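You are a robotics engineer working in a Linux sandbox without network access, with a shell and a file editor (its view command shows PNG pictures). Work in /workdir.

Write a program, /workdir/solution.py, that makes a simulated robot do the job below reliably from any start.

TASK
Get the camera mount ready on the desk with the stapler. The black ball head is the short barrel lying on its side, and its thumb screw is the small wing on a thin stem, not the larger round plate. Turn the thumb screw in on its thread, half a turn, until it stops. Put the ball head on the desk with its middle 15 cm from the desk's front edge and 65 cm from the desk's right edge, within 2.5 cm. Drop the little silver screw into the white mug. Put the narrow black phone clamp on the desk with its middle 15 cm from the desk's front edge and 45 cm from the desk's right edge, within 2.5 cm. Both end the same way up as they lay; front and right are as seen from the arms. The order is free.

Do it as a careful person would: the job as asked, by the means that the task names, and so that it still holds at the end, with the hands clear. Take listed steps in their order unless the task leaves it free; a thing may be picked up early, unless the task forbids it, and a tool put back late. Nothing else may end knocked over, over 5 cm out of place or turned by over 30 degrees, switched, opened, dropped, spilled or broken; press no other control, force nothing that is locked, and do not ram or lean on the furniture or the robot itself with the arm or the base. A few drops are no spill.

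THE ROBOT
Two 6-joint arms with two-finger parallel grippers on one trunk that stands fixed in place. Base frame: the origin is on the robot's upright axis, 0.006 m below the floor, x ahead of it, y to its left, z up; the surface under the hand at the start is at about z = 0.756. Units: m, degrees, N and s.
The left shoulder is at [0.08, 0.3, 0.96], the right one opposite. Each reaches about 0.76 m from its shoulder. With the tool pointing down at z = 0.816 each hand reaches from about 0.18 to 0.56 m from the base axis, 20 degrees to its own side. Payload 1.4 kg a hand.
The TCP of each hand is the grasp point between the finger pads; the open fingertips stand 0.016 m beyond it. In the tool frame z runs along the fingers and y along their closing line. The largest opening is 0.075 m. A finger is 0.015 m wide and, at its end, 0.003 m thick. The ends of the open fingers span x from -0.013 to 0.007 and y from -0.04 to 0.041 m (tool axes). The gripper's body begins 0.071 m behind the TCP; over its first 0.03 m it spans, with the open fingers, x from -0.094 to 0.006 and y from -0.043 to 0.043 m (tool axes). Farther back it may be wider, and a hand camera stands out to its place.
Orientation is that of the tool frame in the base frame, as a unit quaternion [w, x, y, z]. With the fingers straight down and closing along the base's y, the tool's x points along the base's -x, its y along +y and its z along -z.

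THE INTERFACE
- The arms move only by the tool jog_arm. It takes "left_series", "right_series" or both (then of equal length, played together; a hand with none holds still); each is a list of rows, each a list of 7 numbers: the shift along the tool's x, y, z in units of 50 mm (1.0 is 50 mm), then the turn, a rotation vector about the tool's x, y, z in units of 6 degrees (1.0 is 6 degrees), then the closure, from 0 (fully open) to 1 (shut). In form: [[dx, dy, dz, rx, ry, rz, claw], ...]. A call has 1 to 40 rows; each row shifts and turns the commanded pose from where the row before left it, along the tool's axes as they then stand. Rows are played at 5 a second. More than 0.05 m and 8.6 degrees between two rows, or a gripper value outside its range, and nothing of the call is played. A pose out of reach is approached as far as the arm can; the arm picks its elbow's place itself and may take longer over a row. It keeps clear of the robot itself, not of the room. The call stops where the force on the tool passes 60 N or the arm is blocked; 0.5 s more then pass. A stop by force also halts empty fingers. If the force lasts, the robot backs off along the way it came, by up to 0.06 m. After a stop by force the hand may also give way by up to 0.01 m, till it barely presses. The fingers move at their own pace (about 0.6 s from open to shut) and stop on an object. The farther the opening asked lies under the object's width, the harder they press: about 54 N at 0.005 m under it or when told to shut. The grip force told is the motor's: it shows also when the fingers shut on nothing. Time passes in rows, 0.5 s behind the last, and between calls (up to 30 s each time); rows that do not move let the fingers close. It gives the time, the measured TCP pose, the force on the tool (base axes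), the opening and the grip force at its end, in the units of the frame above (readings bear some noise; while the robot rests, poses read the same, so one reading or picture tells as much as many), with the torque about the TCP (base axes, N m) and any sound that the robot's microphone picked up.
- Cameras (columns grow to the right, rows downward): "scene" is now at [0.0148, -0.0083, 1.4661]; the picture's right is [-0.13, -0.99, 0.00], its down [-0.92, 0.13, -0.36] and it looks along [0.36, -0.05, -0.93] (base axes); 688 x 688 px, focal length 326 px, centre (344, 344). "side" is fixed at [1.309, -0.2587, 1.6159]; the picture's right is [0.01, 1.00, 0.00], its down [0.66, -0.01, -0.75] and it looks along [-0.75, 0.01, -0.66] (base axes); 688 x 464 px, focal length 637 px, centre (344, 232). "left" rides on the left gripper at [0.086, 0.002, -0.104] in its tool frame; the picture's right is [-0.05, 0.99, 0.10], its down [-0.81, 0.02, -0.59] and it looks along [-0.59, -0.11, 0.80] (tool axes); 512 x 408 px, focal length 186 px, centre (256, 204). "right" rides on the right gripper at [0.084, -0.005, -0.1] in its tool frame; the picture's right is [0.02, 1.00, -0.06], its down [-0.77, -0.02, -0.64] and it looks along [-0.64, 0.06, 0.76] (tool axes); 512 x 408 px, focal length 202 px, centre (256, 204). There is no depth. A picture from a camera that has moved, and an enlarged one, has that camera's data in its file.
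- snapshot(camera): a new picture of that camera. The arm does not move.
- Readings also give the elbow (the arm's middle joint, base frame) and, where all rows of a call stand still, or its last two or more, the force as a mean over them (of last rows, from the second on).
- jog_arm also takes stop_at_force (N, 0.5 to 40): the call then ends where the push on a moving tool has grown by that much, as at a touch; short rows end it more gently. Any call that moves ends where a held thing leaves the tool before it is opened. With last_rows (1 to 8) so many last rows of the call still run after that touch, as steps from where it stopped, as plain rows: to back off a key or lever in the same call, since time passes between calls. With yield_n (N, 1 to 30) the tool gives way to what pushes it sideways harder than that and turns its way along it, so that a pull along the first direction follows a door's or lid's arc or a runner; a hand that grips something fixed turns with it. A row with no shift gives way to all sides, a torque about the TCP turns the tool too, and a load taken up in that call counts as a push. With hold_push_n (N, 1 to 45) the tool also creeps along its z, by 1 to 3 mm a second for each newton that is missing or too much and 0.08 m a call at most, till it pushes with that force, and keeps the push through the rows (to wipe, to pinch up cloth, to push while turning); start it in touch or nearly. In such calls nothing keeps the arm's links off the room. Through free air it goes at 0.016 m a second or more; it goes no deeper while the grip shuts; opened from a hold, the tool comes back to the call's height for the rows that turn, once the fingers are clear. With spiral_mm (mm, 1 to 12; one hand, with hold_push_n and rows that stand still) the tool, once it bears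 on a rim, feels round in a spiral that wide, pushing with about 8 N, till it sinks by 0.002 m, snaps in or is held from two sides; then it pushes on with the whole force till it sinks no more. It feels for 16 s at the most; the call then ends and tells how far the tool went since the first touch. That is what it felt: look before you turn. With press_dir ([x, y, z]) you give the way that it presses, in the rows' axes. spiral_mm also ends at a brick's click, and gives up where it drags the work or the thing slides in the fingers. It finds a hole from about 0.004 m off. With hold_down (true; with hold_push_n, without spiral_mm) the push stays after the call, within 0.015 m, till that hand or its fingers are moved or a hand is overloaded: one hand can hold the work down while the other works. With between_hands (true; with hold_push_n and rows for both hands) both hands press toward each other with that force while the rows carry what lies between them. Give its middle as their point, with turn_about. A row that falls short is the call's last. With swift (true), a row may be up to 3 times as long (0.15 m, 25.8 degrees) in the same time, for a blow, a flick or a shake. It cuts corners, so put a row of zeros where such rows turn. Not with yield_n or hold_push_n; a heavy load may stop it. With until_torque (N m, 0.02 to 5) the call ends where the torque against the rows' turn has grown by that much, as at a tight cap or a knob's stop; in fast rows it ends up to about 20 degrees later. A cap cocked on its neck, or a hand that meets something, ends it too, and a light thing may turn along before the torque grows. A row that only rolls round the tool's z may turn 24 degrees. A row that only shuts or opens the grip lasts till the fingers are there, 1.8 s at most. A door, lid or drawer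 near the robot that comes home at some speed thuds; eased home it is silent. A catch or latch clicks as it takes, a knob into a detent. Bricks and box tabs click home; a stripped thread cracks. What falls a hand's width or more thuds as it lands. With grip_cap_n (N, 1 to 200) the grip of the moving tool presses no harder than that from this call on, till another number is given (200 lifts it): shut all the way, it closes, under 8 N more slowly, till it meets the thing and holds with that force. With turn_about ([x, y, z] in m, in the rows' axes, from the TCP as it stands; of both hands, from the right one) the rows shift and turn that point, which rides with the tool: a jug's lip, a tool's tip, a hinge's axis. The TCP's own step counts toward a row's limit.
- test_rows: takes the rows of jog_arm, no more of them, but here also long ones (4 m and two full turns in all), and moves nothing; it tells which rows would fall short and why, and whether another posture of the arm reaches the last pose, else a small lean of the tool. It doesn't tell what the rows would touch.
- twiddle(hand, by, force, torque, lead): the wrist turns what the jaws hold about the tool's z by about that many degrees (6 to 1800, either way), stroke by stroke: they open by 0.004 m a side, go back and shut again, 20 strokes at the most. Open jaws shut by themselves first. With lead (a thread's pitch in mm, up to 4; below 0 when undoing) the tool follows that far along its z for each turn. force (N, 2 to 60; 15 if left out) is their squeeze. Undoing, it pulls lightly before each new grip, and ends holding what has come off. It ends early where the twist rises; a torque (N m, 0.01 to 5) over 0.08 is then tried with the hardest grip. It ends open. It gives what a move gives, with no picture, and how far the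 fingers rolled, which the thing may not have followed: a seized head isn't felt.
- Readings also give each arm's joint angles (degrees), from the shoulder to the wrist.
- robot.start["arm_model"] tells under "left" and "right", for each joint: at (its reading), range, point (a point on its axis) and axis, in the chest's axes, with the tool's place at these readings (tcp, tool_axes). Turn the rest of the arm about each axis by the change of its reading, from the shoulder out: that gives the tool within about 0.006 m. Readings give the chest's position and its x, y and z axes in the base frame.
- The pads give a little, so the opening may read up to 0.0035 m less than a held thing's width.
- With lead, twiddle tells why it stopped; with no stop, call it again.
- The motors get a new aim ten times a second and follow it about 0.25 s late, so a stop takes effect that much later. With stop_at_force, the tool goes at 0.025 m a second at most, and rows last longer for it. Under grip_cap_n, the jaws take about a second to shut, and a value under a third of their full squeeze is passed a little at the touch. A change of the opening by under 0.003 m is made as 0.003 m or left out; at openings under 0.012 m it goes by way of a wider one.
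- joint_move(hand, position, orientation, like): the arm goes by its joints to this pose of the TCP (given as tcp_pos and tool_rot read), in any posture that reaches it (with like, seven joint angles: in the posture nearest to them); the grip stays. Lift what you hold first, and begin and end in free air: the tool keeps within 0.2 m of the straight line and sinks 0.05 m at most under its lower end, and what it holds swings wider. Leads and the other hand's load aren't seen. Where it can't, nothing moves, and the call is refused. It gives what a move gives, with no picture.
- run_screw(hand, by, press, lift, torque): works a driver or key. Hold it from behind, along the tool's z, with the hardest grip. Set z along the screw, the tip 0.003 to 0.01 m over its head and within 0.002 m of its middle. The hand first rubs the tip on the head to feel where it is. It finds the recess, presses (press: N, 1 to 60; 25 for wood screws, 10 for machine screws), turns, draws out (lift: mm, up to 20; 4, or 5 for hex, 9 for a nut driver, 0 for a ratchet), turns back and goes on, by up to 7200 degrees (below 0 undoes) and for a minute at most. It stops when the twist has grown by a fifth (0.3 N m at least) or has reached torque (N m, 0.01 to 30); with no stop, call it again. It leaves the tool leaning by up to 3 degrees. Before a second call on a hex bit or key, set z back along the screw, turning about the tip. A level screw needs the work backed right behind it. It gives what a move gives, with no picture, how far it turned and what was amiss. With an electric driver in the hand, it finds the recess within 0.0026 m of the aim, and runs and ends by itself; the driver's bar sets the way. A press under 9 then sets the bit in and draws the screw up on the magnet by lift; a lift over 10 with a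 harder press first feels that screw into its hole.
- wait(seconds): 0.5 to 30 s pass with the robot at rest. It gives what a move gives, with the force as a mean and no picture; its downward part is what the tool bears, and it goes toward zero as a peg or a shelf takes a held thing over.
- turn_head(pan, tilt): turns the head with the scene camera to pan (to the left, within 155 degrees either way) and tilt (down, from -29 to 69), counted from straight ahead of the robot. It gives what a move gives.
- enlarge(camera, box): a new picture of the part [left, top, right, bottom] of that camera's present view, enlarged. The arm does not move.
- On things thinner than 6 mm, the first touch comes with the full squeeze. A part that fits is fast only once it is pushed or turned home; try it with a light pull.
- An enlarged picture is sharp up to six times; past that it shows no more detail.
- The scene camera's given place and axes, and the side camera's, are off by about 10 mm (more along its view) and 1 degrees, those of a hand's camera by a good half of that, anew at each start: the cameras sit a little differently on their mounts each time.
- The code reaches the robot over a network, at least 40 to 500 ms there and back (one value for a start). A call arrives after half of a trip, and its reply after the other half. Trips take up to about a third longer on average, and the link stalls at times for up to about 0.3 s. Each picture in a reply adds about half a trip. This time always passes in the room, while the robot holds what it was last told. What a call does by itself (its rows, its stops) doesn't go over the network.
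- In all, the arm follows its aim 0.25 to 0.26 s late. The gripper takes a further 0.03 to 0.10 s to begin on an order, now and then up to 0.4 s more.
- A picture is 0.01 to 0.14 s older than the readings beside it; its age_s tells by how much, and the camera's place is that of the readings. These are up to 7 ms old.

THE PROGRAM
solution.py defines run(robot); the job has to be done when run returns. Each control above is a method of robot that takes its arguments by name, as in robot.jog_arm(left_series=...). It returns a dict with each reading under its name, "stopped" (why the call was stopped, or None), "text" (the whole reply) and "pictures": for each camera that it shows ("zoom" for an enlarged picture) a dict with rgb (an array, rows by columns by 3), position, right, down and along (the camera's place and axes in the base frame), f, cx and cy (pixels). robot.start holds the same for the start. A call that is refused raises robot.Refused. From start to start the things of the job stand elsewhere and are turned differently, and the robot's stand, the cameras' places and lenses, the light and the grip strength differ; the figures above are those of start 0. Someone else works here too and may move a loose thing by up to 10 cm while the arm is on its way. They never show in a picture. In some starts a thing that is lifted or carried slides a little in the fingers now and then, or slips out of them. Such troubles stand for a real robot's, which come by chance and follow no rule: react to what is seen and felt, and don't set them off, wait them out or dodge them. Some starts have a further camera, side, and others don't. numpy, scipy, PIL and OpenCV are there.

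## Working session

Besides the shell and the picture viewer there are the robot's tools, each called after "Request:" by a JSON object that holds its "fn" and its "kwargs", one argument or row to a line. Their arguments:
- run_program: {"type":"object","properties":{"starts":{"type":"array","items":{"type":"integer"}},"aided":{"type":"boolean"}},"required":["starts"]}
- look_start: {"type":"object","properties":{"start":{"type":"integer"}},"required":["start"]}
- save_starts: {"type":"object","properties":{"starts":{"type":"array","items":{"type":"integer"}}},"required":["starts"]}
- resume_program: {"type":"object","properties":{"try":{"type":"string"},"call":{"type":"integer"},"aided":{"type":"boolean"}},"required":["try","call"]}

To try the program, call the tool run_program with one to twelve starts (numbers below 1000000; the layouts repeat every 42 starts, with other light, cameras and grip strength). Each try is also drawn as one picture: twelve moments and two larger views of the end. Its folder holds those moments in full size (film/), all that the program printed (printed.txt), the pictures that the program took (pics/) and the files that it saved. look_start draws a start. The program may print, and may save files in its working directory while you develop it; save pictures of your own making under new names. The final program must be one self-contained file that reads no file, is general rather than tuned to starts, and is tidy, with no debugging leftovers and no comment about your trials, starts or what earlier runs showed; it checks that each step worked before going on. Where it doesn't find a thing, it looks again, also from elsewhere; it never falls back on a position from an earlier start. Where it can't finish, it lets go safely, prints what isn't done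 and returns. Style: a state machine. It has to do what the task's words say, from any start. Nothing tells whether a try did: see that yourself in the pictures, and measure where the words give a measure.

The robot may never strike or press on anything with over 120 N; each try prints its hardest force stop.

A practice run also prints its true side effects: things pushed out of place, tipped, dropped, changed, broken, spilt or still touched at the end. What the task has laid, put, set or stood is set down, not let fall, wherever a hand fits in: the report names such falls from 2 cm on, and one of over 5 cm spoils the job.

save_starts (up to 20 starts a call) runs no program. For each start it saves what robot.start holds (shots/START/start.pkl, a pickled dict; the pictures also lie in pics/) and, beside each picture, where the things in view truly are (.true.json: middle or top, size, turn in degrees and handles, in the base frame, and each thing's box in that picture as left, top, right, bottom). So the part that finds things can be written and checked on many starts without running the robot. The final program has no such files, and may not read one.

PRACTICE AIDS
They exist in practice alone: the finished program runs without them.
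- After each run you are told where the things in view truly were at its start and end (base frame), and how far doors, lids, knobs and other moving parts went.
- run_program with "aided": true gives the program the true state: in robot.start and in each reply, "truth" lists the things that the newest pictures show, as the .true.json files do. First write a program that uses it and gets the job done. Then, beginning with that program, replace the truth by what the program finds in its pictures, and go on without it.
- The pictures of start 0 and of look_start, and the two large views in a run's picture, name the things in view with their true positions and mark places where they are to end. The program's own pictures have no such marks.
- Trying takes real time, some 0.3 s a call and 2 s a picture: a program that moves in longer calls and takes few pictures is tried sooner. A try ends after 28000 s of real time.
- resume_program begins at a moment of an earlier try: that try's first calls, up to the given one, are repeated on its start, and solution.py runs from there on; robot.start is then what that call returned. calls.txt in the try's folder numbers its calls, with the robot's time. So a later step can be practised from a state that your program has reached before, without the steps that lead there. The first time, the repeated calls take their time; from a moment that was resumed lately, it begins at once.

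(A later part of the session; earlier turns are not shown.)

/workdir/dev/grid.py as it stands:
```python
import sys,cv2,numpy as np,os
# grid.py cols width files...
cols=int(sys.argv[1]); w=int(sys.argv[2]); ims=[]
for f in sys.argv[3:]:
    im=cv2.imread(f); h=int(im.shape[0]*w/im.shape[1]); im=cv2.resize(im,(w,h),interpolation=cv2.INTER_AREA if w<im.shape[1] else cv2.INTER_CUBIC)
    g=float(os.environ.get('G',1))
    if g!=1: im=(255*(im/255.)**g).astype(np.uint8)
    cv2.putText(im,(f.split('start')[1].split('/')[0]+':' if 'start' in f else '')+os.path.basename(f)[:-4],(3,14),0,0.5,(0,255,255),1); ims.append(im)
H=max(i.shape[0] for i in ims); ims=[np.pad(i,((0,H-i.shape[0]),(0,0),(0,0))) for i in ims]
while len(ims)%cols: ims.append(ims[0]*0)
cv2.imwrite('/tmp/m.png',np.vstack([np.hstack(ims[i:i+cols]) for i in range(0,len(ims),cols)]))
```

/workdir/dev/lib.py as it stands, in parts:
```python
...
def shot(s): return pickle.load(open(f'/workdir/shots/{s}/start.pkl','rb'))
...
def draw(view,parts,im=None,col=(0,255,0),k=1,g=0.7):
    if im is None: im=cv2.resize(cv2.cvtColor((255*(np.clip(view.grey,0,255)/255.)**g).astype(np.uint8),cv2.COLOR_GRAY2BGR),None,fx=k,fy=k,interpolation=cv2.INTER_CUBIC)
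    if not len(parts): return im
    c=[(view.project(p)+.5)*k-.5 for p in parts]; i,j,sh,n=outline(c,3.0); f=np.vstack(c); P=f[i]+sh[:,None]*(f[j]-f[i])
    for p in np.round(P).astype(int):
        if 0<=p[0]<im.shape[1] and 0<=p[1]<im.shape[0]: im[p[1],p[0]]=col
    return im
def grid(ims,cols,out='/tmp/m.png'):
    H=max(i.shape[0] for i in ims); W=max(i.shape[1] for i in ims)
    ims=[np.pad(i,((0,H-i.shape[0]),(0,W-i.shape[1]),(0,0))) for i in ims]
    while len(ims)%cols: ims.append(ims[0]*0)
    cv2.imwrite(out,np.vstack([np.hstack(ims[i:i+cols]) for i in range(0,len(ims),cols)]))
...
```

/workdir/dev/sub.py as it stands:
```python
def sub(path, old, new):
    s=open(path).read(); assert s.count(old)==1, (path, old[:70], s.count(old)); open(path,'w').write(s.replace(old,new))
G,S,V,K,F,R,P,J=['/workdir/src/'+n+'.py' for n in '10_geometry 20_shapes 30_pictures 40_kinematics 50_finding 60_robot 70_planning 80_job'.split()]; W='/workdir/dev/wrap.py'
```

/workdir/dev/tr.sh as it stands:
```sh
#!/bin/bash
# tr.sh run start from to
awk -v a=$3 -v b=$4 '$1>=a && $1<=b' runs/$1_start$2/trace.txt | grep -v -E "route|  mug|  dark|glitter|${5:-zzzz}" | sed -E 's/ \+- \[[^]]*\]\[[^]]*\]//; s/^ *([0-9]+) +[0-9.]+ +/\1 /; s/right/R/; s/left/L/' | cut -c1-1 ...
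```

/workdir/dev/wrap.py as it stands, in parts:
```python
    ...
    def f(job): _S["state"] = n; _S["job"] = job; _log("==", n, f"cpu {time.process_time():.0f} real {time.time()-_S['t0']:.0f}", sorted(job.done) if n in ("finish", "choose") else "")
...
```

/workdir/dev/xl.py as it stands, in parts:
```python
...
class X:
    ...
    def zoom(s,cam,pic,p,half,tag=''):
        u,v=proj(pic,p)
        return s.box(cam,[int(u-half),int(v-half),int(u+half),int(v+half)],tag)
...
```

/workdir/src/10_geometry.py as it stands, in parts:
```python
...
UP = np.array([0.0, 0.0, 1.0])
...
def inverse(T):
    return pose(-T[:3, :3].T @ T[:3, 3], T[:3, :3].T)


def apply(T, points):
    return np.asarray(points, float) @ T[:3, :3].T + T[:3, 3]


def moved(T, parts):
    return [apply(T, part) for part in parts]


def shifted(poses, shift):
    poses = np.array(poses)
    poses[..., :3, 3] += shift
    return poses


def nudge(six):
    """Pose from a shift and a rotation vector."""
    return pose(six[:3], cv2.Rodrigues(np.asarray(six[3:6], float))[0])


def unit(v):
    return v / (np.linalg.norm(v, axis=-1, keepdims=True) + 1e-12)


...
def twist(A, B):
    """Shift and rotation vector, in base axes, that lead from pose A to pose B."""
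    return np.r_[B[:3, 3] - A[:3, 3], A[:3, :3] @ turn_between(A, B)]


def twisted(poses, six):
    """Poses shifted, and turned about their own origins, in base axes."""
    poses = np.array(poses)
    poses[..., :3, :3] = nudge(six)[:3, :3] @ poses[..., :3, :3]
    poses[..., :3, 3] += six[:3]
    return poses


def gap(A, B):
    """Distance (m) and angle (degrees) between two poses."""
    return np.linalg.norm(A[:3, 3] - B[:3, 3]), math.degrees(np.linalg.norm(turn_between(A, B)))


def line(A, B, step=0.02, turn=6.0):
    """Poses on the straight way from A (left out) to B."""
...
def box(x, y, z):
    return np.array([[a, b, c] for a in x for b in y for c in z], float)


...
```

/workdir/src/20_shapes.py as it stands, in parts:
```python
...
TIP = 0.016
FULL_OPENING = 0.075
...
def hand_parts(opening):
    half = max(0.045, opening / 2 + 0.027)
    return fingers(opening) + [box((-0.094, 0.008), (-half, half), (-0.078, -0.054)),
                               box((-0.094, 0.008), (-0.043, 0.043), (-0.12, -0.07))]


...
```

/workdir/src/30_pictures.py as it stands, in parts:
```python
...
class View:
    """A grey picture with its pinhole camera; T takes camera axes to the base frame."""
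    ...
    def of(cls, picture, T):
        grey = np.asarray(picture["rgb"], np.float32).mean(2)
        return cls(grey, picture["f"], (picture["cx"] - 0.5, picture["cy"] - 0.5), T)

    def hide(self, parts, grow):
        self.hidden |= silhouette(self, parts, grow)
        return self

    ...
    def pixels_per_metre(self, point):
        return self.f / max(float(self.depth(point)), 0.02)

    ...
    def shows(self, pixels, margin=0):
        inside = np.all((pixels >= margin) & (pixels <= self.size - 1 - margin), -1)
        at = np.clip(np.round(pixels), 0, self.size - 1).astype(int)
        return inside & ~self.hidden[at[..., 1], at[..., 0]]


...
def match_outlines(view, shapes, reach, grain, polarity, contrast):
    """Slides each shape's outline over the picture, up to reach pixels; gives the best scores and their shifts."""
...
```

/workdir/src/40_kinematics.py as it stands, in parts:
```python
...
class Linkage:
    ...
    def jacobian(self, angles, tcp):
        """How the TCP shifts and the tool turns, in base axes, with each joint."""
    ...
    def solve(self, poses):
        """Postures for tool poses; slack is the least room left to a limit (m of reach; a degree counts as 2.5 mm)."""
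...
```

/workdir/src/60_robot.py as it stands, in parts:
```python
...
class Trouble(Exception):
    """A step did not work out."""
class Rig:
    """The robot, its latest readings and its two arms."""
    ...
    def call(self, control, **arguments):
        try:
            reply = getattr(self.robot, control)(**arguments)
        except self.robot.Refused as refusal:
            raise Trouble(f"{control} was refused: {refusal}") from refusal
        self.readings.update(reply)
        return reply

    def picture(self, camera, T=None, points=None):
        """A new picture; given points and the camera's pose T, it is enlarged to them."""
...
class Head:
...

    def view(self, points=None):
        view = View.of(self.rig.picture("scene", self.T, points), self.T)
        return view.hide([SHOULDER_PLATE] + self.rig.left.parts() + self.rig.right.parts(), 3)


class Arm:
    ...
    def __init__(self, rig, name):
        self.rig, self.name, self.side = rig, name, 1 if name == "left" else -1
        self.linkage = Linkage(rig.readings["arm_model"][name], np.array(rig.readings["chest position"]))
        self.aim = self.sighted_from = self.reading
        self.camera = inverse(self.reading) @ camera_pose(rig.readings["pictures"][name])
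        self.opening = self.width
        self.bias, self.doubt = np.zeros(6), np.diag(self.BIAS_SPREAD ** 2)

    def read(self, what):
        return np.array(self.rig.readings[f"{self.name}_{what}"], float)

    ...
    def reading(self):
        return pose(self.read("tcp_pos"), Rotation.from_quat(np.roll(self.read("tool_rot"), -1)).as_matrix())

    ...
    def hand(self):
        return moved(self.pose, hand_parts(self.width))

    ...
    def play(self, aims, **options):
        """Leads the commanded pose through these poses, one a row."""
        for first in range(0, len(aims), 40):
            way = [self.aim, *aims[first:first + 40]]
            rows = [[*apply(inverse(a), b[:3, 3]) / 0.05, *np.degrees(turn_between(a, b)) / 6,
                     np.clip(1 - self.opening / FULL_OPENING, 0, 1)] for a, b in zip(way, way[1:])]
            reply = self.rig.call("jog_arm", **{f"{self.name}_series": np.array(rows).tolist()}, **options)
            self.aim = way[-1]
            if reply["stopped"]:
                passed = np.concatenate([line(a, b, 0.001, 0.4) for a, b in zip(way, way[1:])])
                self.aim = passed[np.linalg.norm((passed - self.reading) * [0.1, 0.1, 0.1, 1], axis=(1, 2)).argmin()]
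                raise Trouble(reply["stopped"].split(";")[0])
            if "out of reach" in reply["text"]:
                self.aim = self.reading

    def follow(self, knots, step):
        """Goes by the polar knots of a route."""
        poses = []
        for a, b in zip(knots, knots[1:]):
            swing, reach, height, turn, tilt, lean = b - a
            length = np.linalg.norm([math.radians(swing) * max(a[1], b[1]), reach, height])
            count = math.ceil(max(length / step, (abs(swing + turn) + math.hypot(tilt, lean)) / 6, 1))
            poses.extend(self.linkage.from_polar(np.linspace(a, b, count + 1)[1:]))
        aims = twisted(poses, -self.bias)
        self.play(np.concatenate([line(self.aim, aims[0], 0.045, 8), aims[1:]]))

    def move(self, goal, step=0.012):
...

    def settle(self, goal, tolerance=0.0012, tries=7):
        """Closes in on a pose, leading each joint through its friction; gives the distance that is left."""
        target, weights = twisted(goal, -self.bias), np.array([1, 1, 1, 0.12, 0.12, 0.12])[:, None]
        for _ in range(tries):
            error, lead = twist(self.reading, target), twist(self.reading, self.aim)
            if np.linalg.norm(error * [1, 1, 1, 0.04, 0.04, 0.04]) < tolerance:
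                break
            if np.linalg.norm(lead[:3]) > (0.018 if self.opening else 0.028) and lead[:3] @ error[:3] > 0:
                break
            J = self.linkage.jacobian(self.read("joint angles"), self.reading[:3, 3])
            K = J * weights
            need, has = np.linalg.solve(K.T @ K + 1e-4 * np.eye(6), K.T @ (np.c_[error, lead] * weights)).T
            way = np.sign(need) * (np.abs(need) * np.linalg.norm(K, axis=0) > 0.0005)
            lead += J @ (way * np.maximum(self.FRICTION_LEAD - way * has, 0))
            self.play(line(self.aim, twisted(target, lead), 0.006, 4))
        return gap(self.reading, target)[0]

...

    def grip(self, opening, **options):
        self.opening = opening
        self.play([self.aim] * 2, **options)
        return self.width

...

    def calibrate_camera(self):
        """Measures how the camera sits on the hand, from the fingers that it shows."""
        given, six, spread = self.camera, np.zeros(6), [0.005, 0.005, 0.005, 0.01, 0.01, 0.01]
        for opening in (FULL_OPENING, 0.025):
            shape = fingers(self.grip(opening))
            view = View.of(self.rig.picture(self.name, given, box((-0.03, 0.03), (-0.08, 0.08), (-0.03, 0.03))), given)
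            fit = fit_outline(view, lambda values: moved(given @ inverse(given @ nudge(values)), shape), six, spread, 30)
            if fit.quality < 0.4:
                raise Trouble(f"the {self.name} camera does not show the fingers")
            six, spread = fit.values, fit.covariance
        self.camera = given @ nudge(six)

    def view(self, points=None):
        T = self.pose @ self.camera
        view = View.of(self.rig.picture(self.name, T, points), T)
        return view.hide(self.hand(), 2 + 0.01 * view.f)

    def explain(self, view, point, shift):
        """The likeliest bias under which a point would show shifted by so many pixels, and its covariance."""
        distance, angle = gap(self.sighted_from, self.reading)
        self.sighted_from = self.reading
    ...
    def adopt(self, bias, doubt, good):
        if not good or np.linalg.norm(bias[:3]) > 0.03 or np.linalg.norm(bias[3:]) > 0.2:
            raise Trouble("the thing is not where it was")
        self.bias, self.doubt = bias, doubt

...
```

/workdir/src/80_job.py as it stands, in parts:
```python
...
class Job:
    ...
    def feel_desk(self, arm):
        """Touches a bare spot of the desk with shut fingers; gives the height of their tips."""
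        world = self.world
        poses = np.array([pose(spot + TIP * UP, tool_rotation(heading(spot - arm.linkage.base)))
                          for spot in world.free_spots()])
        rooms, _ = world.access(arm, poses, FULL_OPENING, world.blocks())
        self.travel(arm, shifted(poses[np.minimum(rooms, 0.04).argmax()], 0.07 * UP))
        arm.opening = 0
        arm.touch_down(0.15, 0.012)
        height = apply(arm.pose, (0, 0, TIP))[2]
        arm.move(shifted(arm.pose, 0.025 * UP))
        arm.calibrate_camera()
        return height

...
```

```bash
cd /workdir && grep -H TEXT runs/012_start*/trace.txt | sed -E 's/runs.012_start//; s/.trace.txt//; s/hand out of reach, approached as far as the arm can//; s/ +/ /g' | cut -c1-150 | head -24; grep -c TEXT runs/012_start*/trace.txt | sed -E 's/runs.012_start//; s/.trace.txt//' | tr '\n' ' '; dev/tr.sh 012 4 232 243; grep -B1 TEXT runs/012_start13/trace.txt | grep route | head -3 | cut -c1-150
```

```text
12:224 376.0 TEXT right : row 18 (row 18: the arm would meet the robot's body; short by 0.019 m and 4.0 degrees)
12:355 574.0 TEXT left : row 1 (row 1: the arm can't take that pose from this posture; short by 0.0 m and 5.0 degrees)
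13: 66 113.7 TEXT right : row 20 (row 20: the arm would meet the robot's body; short by 0.006 m and 1.0 degrees)
13:256 402.4 TEXT right : row 20 (row 20: the arm would meet the robot's body; short by 0.018 m and 4.0 degrees)
15:227 379.9 TEXT left : row 2 (row 2: the arm can't take that pose from this posture; short by 0.004 m and 1.0 degrees)
15:228 380.7 TEXT left : row 1 (row 1: the arm can't take that pose from this posture; short by 0.006 m and 2.0 degrees)
15:229 381.7 TEXT left : row 1 (row 1: the arm can't take that pose from this posture; short by 0.006 m and 2.0 degrees)
15:230 382.5 TEXT left : row 1 (row 1: the arm can't take that pose from this posture; short by 0.006 m and 1.0 degrees)
15:231 383.4 TEXT left : row 1 (row 1: the arm can't take that pose from this posture; short by 0.006 m and 1.0 degrees)
15:232 384.3 TEXT left : row 1 (row 1: the arm can't take that pose from this posture; short by 0.006 m and 1.0 degrees)
15:233 385.2 TEXT left : row 1 (row 1: the arm can't take that pose from this posture; short by 0.006 m and 1.0 degrees)
15:234 386.1 TEXT left : row 1 (row 1: the arm can't take that pose from this posture; short by 0.006 m and 1.0 degrees)
15:235 387.1 TEXT left : row 1 (row 1: the arm can't take that pose from this posture; short by 0.005 m and 1.0 degrees)
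15:236 387.9 TEXT left : row 1 (row 1: the arm can't take that pose from this posture; short by 0.006 m and 1.0 degrees)
15:237 388.8 TEXT left : row 1 (row 1: the arm can't take that pose from this posture; short by 0.006 m and 1.0 degrees)
15:238 389.7 TEXT left : row 1 (row 1: the arm can't take that pose from this posture; short by 0.006 m and 1.0 degrees)
15:239 390.6 TEXT left : row 1 (row 1: the arm can't take that pose from this posture; short by 0.005 m and 1.0 degrees)
15:240 391.4 TEXT left : row 1 (row 1: the arm can't take that pose from this posture; short by 0.005 m and 1.0 degrees)
15:242 393.4 TEXT left : row 1 (row 1: the arm can't take that pose from this posture; short by 0.008 m and 0.0 degrees)
18:134 200.5 TEXT right : row 15 (row 15: the arm would meet the robot's body; short by 0.011 m and 2.0 degrees)
36:242 369.6 TEXT right : row 25 (row 25: the arm would meet the robot's body; short by 0.004 m and 1.0 degrees)
36:243 370.9 TEXT right : row 1 (row 1: the arm would meet the robot's body; short by 0.007 m and 4.0 degrees)
36:253 379.9 TEXT right : row 1 (row 1: the arm would meet the robot's body; short by 0.0 m and 3.0 degrees)
36:270 409.7 TEXT right : row 1 (row 1: the arm would meet the robot's body; short by 0.004 m and 2.0 degrees)
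11:0 12:2 13:2 14:0 15:15 18:1 2:0 3:0 36:5 4:0 6:1 7:0 232 things ball head [8 2] clamp [378 50] False clutter 4
232 == look_around cpu 60 real 563 
232 == take_to_goal cpu 60 real 563 
232 take clamp R margin 29 cost 5.8 [-34 1 19] [-10 -43 0]
233 ~ phone clamp [0.719, -0.148, 0.759] -43.0 0
234 sight R [-5.2 -20.5 -19.9][-6.0 7.5 2.8] q0.52 False
234 TROUBLE adopt the thing is not where it was
234 == recover cpu 62 real 574 
235 == choose cpu 62 real 582 ['ball head', 'thumb screw']
240 things ball head [8 2] clamp [406 101] True clutter 4
240 == look_around cpu 68 real 596 
240 == take_to_goal cpu 68 real 596 
240 take clamp R margin 22 cost 9.2 [-34 2 19] [-20 -43 -0]
242 sight R [-3.2 -12.6 -16.9][-1.3 4.9 1.8] q0.88 True
242 settle R n0 [-15.5 -2.0 36.0][2.4 -1.2 -0.0] lead [-5 1 -27] F [0 -0 1]
243 sight R [-3.1 -12.6 -17.1][-1.3 4.9 1.9] q0.88 True
 65  108.4   route right [40 440 780 -0 -0 0] [38 424 909 -0 3 0] [-11 164 944 0 19 0] [-68 205 989 0 16 0] [-88 290 1000 0 15 0] 0.5s
255  397.1   route right [48 365 805 10 32 -0] [48 365 901 7 28 -0] [-22 169 927 6 23 -0] [-88 290 1000 4 17 0] [-88 290 1000 0 15 0] 0.6s
```

```bash
cd /workdir && awk '$1>=222 && $1<=227' runs/012_start15/trace.txt | grep -E "take |route|sight" | cut -c1-170; awk '$1>=352 && $1<=356' runs/012_start12/trace.txt | grep -E "take |route|settle" | cut -c1-170; python - <<'E'
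exec(open('dev/lib.py').read())
print(shot(0)['arm_model']['left']['range'])
E
grep -h -E "  roll" runs/012_start*/trace.txt | awk '{for(i=1;i<=NF;i++) if($i=="T") t=$(i+1); if ($4==0 && p>0) printf "\n"; p=$4; if ($NF>150) printf "%d:%s ", $NF, t; else if (t<-0.15) printf "(%d:%s) ", $NF, t}'; echo; grep -H -E "  seat" runs/012_start{3,4,12,36}/trace.txt | sed -E 's/runs.012_start//; s/.trace.txt//; s/ +[0-9.]+ +seat//' | head -40
```

```text
223  374.8   sight left [12.9 7.6 -23.7][6.3 -3.4 -1.0] +- [3.2 6.3 4.4][2.6 2.6 2.2]  True
225  377.4   sight left [1.1 7.4 -23.1][7.0 -8.0 1.5] +- [1.4 6.3 2.6][2.1 2.3 2.1]  True
227  379.9 TEXT left hand out of reach, approached as far as the arm can: row 2 (row 2: the arm can't take that pose from this posture; short by 0.004 m and 1.0 degrees)
355  574.0 TEXT left hand out of reach, approached as far as the arm can: row 1 (row 1: the arm can't take that pose from this posture; short by 0.0 m and 5.0 degrees)
[[-148.0, 173.0], [-88.0, 118.0], [0.0, 0.0], [2.0, 175.0], [-88.0, 88.0], [2.0, 178.0], [-118.0, 118.0]]
153:-0.11 165:-0.08 172:-0.08 175:-0.10 178:-0.07 180:-0.50 180:-0.51 180:-0.45 
153:-0.08 165:-0.19 174:-0.10 177:-0.11 180:-0.13 180:-0.49 180:-0.64 180:-0.62 
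155:-0.10 166:-0.03 175:-0.14 177:-0.13 180:-0.22 180:-0.53 180:-0.65 180:-0.50 
154:-0.09 166:-0.18 173:-0.10 175:-0.14 179:-0.11 180:-0.35 180:-0.43 180:-0.44 
155:-0.16 166:-0.16 175:-0.09 177:-0.14 180:-0.40 180:-0.86 180:-0.64 
154:-0.06 166:-0.03 173:-0.14 176:-0.14 179:-0.09 180:-0.52 180:-0.61 180:-0.76 
(131:-0.19) 155:-0.05 167:-0.15 175:-0.21 178:-0.16 180:-0.45 180:-0.63 180:-0.45 
153:-0.07 165:-0.08 172:-0.20 175:-0.10 178:-0.09 180:-0.45 180:-0.67 180:-0.64 
154:-0.06 166:-0.21 172:-0.09 175:-0.12 178:-0.11 180:-0.23 180:-0.37 180:-0.45 180:-0.42 
(98:-0.16) (133:-0.17) (145:-0.16) 157:-0.09 169:-0.15 177:-0.15 180:-0.29 180:-0.50 180:-0.38 
154:-0.07 167:-0.11 174:-0.07 176:-0.14 179:-0.16 180:-0.50 180:-0.66 180:-0.51 
3: 98 [0.7 -0.1 0.5][0.3 0.3 -0.6] q0.91 w34.2
3:100 [-0.0 0.0 0.1][-0.6 0.2 0.5] q0.79 w34.2
3:133 [0.2 0.0 -0.1][-0.7 0.7 0.6] q0.86 w34.2
3:136 [-0.3 0.1 -0.3][-0.3 -1.3 -0.2] q0.88 w34.1
3:180 [-0.0 0.1 2.7][-0.2 0.3 -0.3] q0.95 w33.4
3:182 [1.3 -0.1 0.9][-0.1 5.3 0.4] q0.94 w33.2
4: 91 [-1.8 -0.4 -0.5][-0.3 0.6 -1.2] q0.92 w34.3
4: 93 [0.1 0.1 -0.3][-0.1 -0.2 -0.3] q0.94 w34.3
4:123 [0.9 -0.5 -0.2][-0.3 -0.3 0.7] q0.91 w34.3
4:154 [0.9 -0.4 0.3][0.0 0.6 -0.9] q0.93 w34.3
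4:156 [-0.5 -0.0 -0.1][0.3 -2.2 0.0] q0.96 w34.3
4:198 [1.3 -0.0 0.2][-0.1 5.1 0.1] q0.93 w34.3
4:203 [-0.6 -0.1 -0.4][0.4 -2.8 -0.0] q0.91 w34.2
12:161 [-1.3 -0.1 1.0][-2.6 -0.2 -3.3] q0.85 w35.3
12:163 [-0.5 0.3 0.9][0.4 0.5 0.1] q0.94 w35.3
12:170 [-0.1 -0.1 -0.1][0.6 -2.4 0.7] q0.92 w35.3
12:210 [-0.0 -0.2 0.8][-0.4 0.3 -0.3] q1.00 w33.1
12:213 [-0.0 -0.0 0.0][-0.2 -2.0 0.2] q0.94 w33.1
12:312 [-0.2 -0.3 -0.5][0.3 1.0 1.4] q0.91 w34.2
12:314 [-0.3 -0.0 0.7][-0.1 0.5 0.2] q0.92 w34.2
12:357 [0.4 0.0 -0.2][-0.2 1.5 -0.2] q0.92 w34.2
12:360 [0.0 0.0 -0.2][0.1 -0.0 -0.2] q0.95 w34.2
12:403 [0.8 -0.0 6.1][0.5 -13.5 -0.1] q0.90 w33.1
12:405 [0.1 -0.1 1.3][0.1 0.8 0.1] q0.92 w33.1
36:139 [0.9 -0.0 -0.2][0.3 0.8 -0.4] q0.93 w34.0
36:141 [0.2 -0.1 0.4][1.0 -1.1 -0.6] q0.90 w34.0
36:183 [0.8 -0.1 -0.4][1.4 0.6 -0.0] q0.94 w34.2
36:185 [1.2 -0.1 0.5][-0.5 -0.0 -1.0] q0.86 w33.8
36:223 [0.1 -0.1 -0.4][0.7 0.0 -0.5] q0.87 w33.8
36:227 [-0.4 -0.2 0.7][1.2 0.3 -0.8] q0.86 w34.0
36:301 [-2.1 0.7 -1.2][0.0 0.9 -0.1] q0.81 w12.6
36:303 [-0.2 0.1 0.2][-0.4 -0.0 -0.1] q0.82 w12.6
36:346 [-1.2 -0.1 -0.2][-0.1 0.4 -0.3] q1.00 w33.0
36:348 [-0.1 0.1 0.1][0.1 0.0 -0.1] q1.00 w33.0
```

```bash
cd /workdir && dev/tr.sh 012 36 182 228 'roll|~ ball head thumb|sight|grip' | tail -22; dev/tr.sh 012 12 86 112 'sight' | tail -14; r=runs/012_start; ls ${r}2/pics | head -30 | tr '\n' ' '
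```

```text
183 seat [0.8 -0.1 -0.4][1.4 0.6 -0.0] q0.94 w34.2
183 == present cpu 54 real 384 
184 ~ camera ball head [0.406, 0.158, 0.795] -94.0 53
185 seat [1.2 -0.1 0.5][-0.5 -0.0 -1.0] q0.86 w33.8
187 ~ camera ball head [0.408, 0.162, 0.798] -91.0 54
187 settle R n2 [-0.9 -0.2 -1.3][-0.2 0.1 0.1] lead [6 5 8] F [-3 -5 2]
187 == pinch_wing cpu 55 real 397 
188 settle L n0 [1.9 1.5 1.5][0.5 -0.7 0.1] lead [-2 -2 -1] F [4 1 0]
190 settle L n1 [-0.7 -0.6 0.2][-0.5 -0.1 0.2] lead [-1 0 -4] F [-2 0 1]
197 settle L n5 [0.3 0.2 -0.6][0.1 -0.0 0.1] lead [-0 -0 6] F [2 0 -2]
199 settle L n2 [0.1 0.5 -0.4][0.1 0.0 0.2] lead [-4 -3 -3] F [-1 -0 2]
200 == turn_thumb_screw cpu 56 real 424 
206 ~ camera ball head [0.409, 0.159, 0.795] -93.0 53
208 ~ camera ball head [0.408, 0.157, 0.792] -94.0 53
215 ~ camera ball head [0.411, 0.158, 0.794] -94.0 54
220 ~ camera ball head [0.411, 0.16, 0.797] -93.0 54
223 seat [0.1 -0.1 -0.4][0.7 0.0 -0.5] q0.87 w33.8
224 == set_down cpu 57 real 471 
225 ~ camera ball head [0.269, 0.167, 0.788] 42.0 3
226 ~ camera ball head [0.258, 0.172, 0.786] 44.0 3
227 seat [-0.4 -0.2 0.7][1.2 0.3 -0.8] q0.86 w34.0
228 ~ camera ball head [0.256, 0.171, 0.77] 45.0 2
94 settle R n6 [-0.6 -0.0 -0.9][-0.2 0.1 -0.0] lead [-2 -3 -9] F [-1 -0 2]
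96 grip R 60 -> 60.0 0.1
99 settle R n3 [-0.4 0.4 -0.6][-0.1 0.0 0.0] lead [0 2 5] F [7 10 -1]
106 settle R n7 [-0.1 -0.4 0.4][-0.2 0.3 0.1] lead [-2 -1 -9] F [2 3 0]
107 ~ camera ball head [0.477, 0.134, 0.771] -98.0 0
107 ~ ball head camera plate 18.6
107 grip R 0 -> 35.0 53.2
108 ~ camera ball head [0.474, 0.129, 0.782] -98.0 2
109 STOPPED stopped in row 3 (R hand): the held thing L the tool; the commanded pose is now the measured one
109 ~ camera ball head [0.476, 0.137, 0.771] -101.0 0
109 ~ ball head camera plate 10.6
109 TROUBLE play stopped in row 3 (R hand): the held thing L the tool
109 == recover cpu 32 real 228 
110 == choose cpu 32 real 235 []
000_left.json 000_left.png 000_right.json 000_right.png 000_scene.json 000_scene.png 000_side.json 000_side.png 005_scene.json 005_scene.png 006_scene.json 006_scene.png 007_scene.json 007_scene.png 008_zoom.json 008_zoom.png 009_zoom.json 009_zoom.png 010_zoom.json 010_zoom.png 011_zoom.json 011_zoom.png 026_zoom.json 026_zoom.png 030_scene.json 030_scene.png 031_scene.json 031_scene.png 032_scene.json 032_scene.png 
```

```bash
cd /workdir && dev/tr.sh 012 36 229 236 | head -8; grep -h STOPPED runs/012_start13/trace.txt | cut -c1-300; grep -E "  take ball" runs/012_start12/trace.txt | cut -c1-100; r=runs/012_start; G=0.7 python dev/grid.py 4 380 ${r}2/pics/026_zoom.png ${r}13/fits/0{2,5}*fingers* ${r}12/fits/095* ${r}14/pics/0{64,67,78}_*.png ${r}14/fits/067*
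```

```text
230 settle R n3 [0.2 -0.4 -3.8][0.0 0.1 -0.1] lead [-3 4 11] F [-2 -3 -2]
232 ~ camera ball head [0.257, 0.174, 0.768] 45.0 1
235 ~ camera ball head [0.259, 0.179, 0.767] 45.0 1
137  215.9 STOPPED stopped in row 1 (right hand): the force on the tool passed its limit at 60 N (the readings are from after the stop); the commanded pose is now the measured one
 86  126.1   take ball head right margin 30 cost 5.8 [-26 -1 4] [10 -43 -0]
115  184.6   take ball head right margin 26 cost 5.8 [-26 -1 4] [10 -43 -0]
142  229.4   take ball head right margin 27 cost 5.8 [-26 -1 4] [10 -43 -0]
298  470.2   take ball head right margin 28 cost 1.0 [-26 0 5] [0 -28 0][ WARN:0@0.030] global loadsave.cpp:275 findDecoder imread_('runs/012_start13/fits/02*fingers*'): can't open/read file: check file path/integrity
Traceback (most recent call last):
  File "/workdir/dev/grid.py", line 5, in <module>
    im=cv2.imread(f); h=int(im.shape[0]*w/im.shape[1]); im=cv2.resize(im,(w,h),interpolation=cv2.INTER_AREA if w<im.shape[1] else cv2.INTER_CUBIC)
                            ^^^^^^^^
AttributeError: 'NoneType' object has no attribute 'shape'
```

View /tmp/m.png

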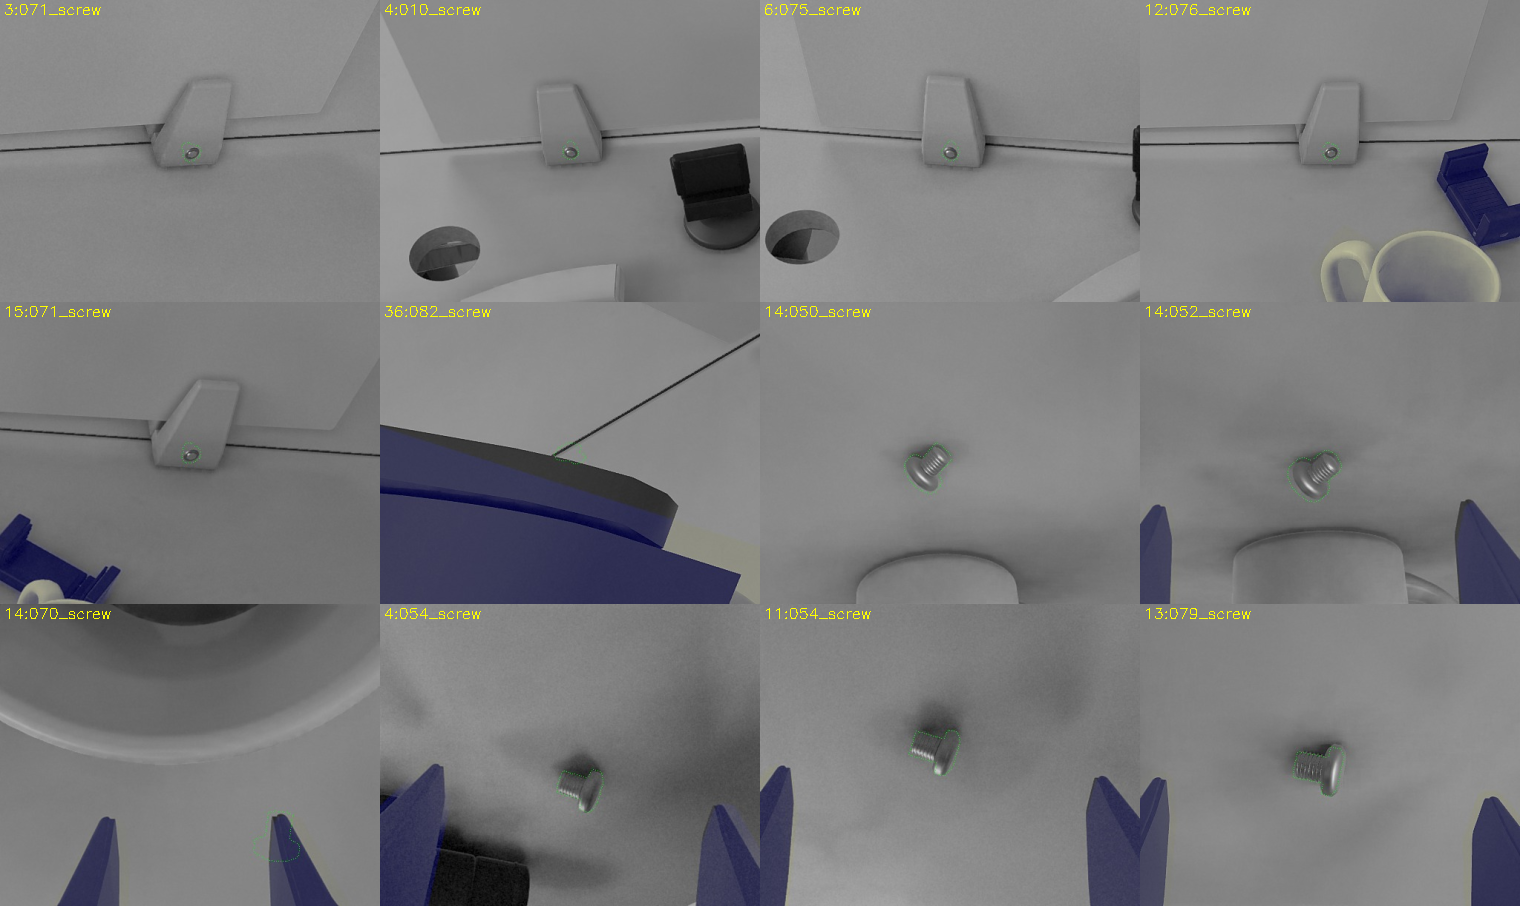

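```bash
cd /workdir && r=runs/012_start; grep -n -B3 "steps farther" ${r}36/trace.txt | cut -c1-170; G=0.7 python dev/grid.py 4 380 ${r}2/pics/026_zoom.png $(ls ${r}13/fits/*fingers* | head -1) $(ls ${r}12/fits/09*sight* | tail -1) ${r}14/fits/067*
```

```text
261-241  363.2   settle right n1 [-1.1 -2.9 -6.0][-0.9 0.3 0.1] lead [3 2 10] F [-1 -1 -2]
262-241  363.2   route right [66 497 815 71 32 -2] [64 481 909 64 31 -2] [-3 146 926 17 21 -1] [-67 201 985 17 19 0] [-88 290 1000 0 15 0] 0.6s
263-242  369.6 TEXT right hand out of reach, approached as far as the arm can: row 25 (row 25: the arm would meet the robot's body; short by 0.004 m and 1.0 degrees)
264:242  369.6 TROUBLE call jog_arm was refused: row 1 steps farther than a row can; nothing moved
```

View /tmp/m.png

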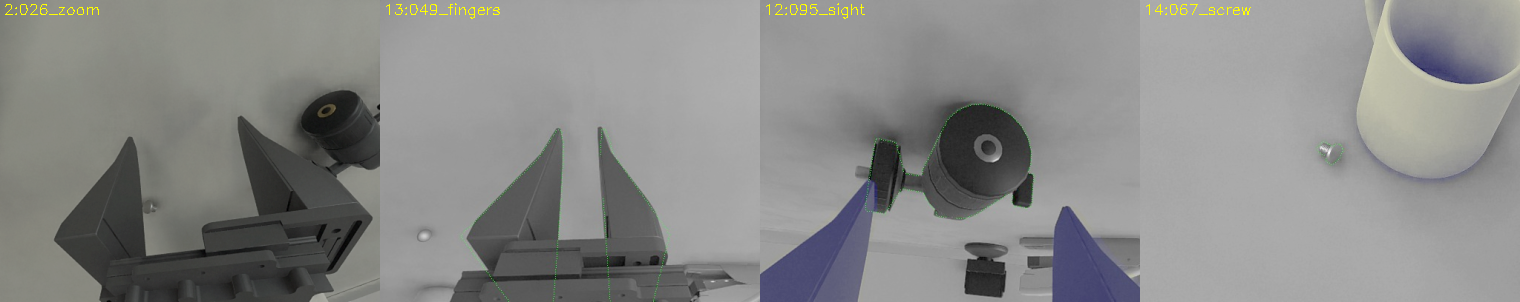

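```bash
cd /workdir && python - <<'E'
exec(open('dev/sub.py').read())
sub(R,'''            self.aim = way[-1]
            if reply["stopped"]:
                passed = np.concatenate([line(a, b, 0.001, 0.4) for a, b in zip(way, way[1:])])
                self.aim = passed[np.linalg.norm((passed - self.reading) * [0.1, 0.1, 0.1, 1], axis=(1, 2)).argmin()]
                raise Trouble(reply["stopped"].split(";")[0])
            if "out of reach" in reply["text"]:
                self.aim = self.reading
''','''            self.aim = self.reading if reply["stopped"] or "out of reach" in reply["text"] else way[-1]
            if reply["stopped"]:
                raise Trouble(reply["stopped"].split(";")[0])
            if "out of reach" in reply["text"]:  # an absolute move on the spot makes the commanded pose known again
                self.rig.call("joint_move", hand=self.name, position=self.read("tcp_pos").tolist(),
                              orientation=self.read("tool_rot").tolist(), like=self.read("joint angles").tolist())
''')
sub(R,'''        for first in range(0, len(aims), 40):
            way = [self.aim, *aims[first:first + 40]]
''','''        for first in range(0, len(aims), 36):
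            way = [self.aim, *line(self.aim, aims[first], 0.045, 8), *aims[first + 1:first + 36]][:41]
''')
sub(R,'''        aims = twisted(poses, -self.bias)
        self.play(np.concatenate([line(self.aim, aims[0], 0.045, 8), aims[1:]]))
''','''        self.leads = np.outer([-1, 1], self.FRICTION_LEAD)
        self.play(twisted(poses, -self.bias))
''')
sub(R,'''        self.bias, self.doubt = np.zeros(6), np.diag(self.BIAS_SPREAD ** 2)
''','''        self.bias, self.doubt = np.zeros(6), np.diag(self.BIAS_SPREAD ** 2)
        self.leads = np.outer([-1, 1], self.FRICTION_LEAD)  # how far each joint trails its command, either way
''')
s=open(R).read(); a=s.index("    def settle("); b=s.index("    def grip(")
s=s[:a]+'''    def settle(self, goal, tolerance=0.0012, tries=8):
        """Closes in on a pose, leading each joint through its friction; gives the distance that is left."""
        target, weights = twisted(goal, -self.bias), np.array([1, 1, 1, 0.12, 0.12, 0.12])
        for _ in range(tries):
            before = self.reading
            error, lead = twist(before, target), twist(before, self.aim)
            if np.linalg.norm(error * [1, 1, 1, 0.04, 0.04, 0.04]) < tolerance:
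                break
            if lead[:3] @ unit(error[:3]) > (0.018 if self.opening else 0.028):
                break
            J = self.linkage.jacobian(self.read("joint angles"), before[:3, 3])
            K = J.T * weights
            to_joints, lever = np.linalg.solve(K @ K.T + 1e-4 * np.eye(6), K * weights), np.linalg.norm(K, axis=1)
            need, lack = to_joints @ error * lever, self.leads - to_joints @ lead
            lead += J @ (np.minimum(lack[0], 0) * (need < -0.0005) + np.maximum(lack[1], 0) * (need > 0.0005))
            self.play(line(self.aim, twisted(target, lead), 0.006, 4))
            went = to_joints @ twist(before, self.reading) * lever
            self.leads = np.where([went < -0.0004, went > 0.0004], to_joints @ twist(self.reading, self.aim), self.leads)
        return gap(self.reading, target)[0]

    def touch_down(self, limit, step=0.004):
        """Lowers the hand until it, or what it holds, rests on something; then it barely presses."""
        for _ in range(math.ceil((limit + 0.03) / step)):
            before = self.reading[2, 3]
            self.play(line(self.aim, shifted(self.aim, -step * UP), 0.0041))
            lag = self.reading[2, 3] - self.aim[2, 3]
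            if before - self.reading[2, 3] < 0.4 * step and lag > (0.005 if self.read("wrist_force")[2] > 5 else 0.018):
                self.play([shifted(self.aim, (lag - 0.003) * UP)])
                return
        raise Trouble("the hand did not meet the desk")

    def tip_height(self):
        return np.vstack(self.hand())[:, 2].min()

    def rest_on(self, floor):
        """Sets the fingertips on the desk, which tells the bias in height."""
        self.touch_down(0.03, 0.005)
        gain = self.doubt[2] / (self.doubt[2, 2] + 0.0004 ** 2)
        self.adopt(self.bias + gain * (floor - self.tip_height()), self.doubt - np.outer(gain, self.doubt[2]), True)

'''+s[b:]
a=s.index("    def calibrate_camera("); b=s.index("    def view(self, points=None):\n        T = self.pose")
s=s[:a]+'''    def calibrate_camera(self):
        """Measures how the camera sits on the hand, from the fingers that it shows."""
        given, six, spread = self.camera, np.zeros(6), [0.005, 0.005, 0.005, 0.01, 0.01, 0.01]
        for opening in (0.025, FULL_OPENING):
            parts = hand_parts(self.grip(opening))
            view = View.of(self.rig.picture(self.name, given, box((-0.03, 0.03), (-0.08, 0.08), (-0.03, 0.03))), given)
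            view.hide(parts[4:], 12)

            def seen(mount, shape=parts[:4]):
                return moved(given @ inverse(given @ nudge(mount)), shape)

            _, shifts = match_outlines(view, [seen(six)], 60, 3, 1, 0.2 * np.median(view.grey))
            start = six - np.r_[shifts[0] / view.pixels_per_metre((0, 0, -0.01)), np.zeros(4)]
            fit = fit_outline(view, seen, start, spread, 15, prior=six)
            if fit.quality < 0.5:
                raise Trouble(f"the {self.name} camera does not show the fingers")
            six, spread = fit.values, fit.covariance
        self.camera = given @ nudge(six)

'''+s[b:]
open(R,'w').write(s)
sub(J,'''height = apply(arm.pose, (0, 0, TIP))[2]''','''height = arm.tip_height()''')
E
cat > dev/t11.py <<'E'
exec(open('/workdir/dev/lib.py').read())
import re
def pic(f):
    j=json.load(open(f[:-4]+'.json')); j['rgb']=cv2.imread(f)[...,::-1]; return j
ims=[]
for s in (2,3,4,6,7,11,12,13,14,15,18,36):
    st=shot(s); calls=open(f'runs/012_start{s}/calls.txt').read().split('\n')
    class Rb: start=st
    rig=Rig(Rb)
    files=sorted(glob.glob(f'runs/012_start{s}/pics/*zoom.png'))
    en=[l for l in calls if 'enlarge' in l]
    for arm in rig.arms:
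        fs=[f for f,l in zip(files,en) if arm.name in l][:2]
        if len(fs)<2: continue
        two=int(os.path.basename(fs[1])[:3])-int(os.path.basename(fs[0])[:3])<4
        seq=iter([(fs[1],.025),(fs[0],.075)] if two else [(fs[0],.075)]*2); cur={}
        def grip(o): cur['f'],w=next(seq); return w
        arm.grip=grip; rig.picture=lambda *a: pic(cur['f'])
        out=[]; f0=fit_outline
        def fo(v,b,*a,**k):
            r=f0(v,b,*a,**k); out.append(r); cur['im']=draw(v,b(r.values)); return r
        fit_outline=fo
        try: arm.calibrate_camera()
        except Trouble as e: print(e)
        fit_outline=f0
        print(s,arm.name,[round(o.quality,2) for o in out],(out[-1].values*[1e3,1e3,1e3,57,57,57]).round(1)); ims.append((out[-1].quality,cur['im']))
grid([i for q,i in sorted(ims,key=lambda x:x[0])[:3]],3)
E
head -3 runs/012_start3/calls.txt; grep -m2 enlarge runs/012_start3/calls.txt; python dev/t11.py
```

```text
1 5.1 s jog_arm
2 12.3 s jog_arm
3 14.0 s turn_head
7 17.6 s enlarge
8 20.4 s enlargeTraceback (most recent call last):
  File "/workdir/dev/t11.py", line 27, in <module>
    grid([i for q,i in sorted(ims,key=lambda x:x[0])[:3]],3)
    ~~~~^^^^^^^^^^^^^^^^^^^^^^^^^^^^^^^^^^^^^^^^^^^^^^^^^^^^
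  File "<string>", line 19, in grid
ValueError: max() iterable argument is empty
```

```bash
cd /workdir && sed -i 's|fs=\[f for f,l in zip(files,en) if arm.name in l\]\[:2\]|fs=[f for f in files[:24] if cv2.imread(f).shape[1]==512 and (json.load(open(f[:-4]+".json"))["along"][1]<0)==(arm.name=="left")][:2]|' dev/t11.py && python dev/t11.py
```

```text
2 left [0.86, 0.86] [-3.3  5.8 -8.6 -0.1 -0.2  0.3]
3 left [1.0, 0.98] [-4.3  0.  -2.  -0.1  0.3  0.4]
3 right [1.0, 0.97] [-3.5 -0.5 -2.4 -0.1  0.  -0.5]
4 left [1.0, 1.0] [-2.3  1.5 -1.4  0.1 -0.2 -0.3]
4 right [0.99, 0.99] [-0.4  3.5 -5.7  0.1  0.3  0.5]
6 left [1.0, 1.0] [ 2.6 -0.2 -9.2  0.2 -0.3 -0.2]
6 right [1.0, 0.99] [-2.7 -0.7  5.1  0.  -0.3 -0.1]
7 left [0.98, 0.97] [ 1.2  6.3  0.6  0.1 -0.1 -0.1]
7 right [0.99, 0.99] [ 3.4  3.  -1.2 -0.4  0.5  0.1]
11 left [1.0, 1.0] [ 2.  -2.  11.   0.2  0.1 -0.4]
11 right [0.99, 0.98] [-7.4  2.9 -3.6 -0.1  0.2 -0.1]
12 left [0.98, 0.95] [-3.9  6.4  5.3 -0.3  0.1  0.1]
12 right [0.98, 0.97] [-4.8  4.4 -0.9 -0.3  0.2  0.1]
13 left [1.0, 1.0] [ 1.3  1.2 -5.1  0.5  0.2 -0.4]
13 right [1.0, 1.0] [-4.5 -0.4 -1.4 -0.1 -0.4 -0.3]
14 left [1.0, 1.0] [ 1.6 -0.7 -0.8  0.2  0.  -0.1]
14 right [1.0, 1.0] [-0.2 -1.3  1.  -0.6 -0.3  0.4]
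15 left [1.0, 1.0] [ 6.6 -0.6  0.6 -0.1 -0.  -0.2]
15 right [1.0, 1.0] [-3.5 -7.4  4.2 -0.1 -0.4 -0.3]
18 left [1.0, 0.99] [-4.5  2.7 -3.1  0.3 -0.5 -0.4]
18 right [0.91, 0.98] [ 4.5  1.6 -4.6 -0.1  0.2  0.2]
36 left [1.0, 1.0] [-4.7 -2.2  4.3  0.3 -0.2  0.3]
36 right [1.0, 1.0] [ 0.7 -3.5 -3.5  0.5 -0.2 -0.6]
```

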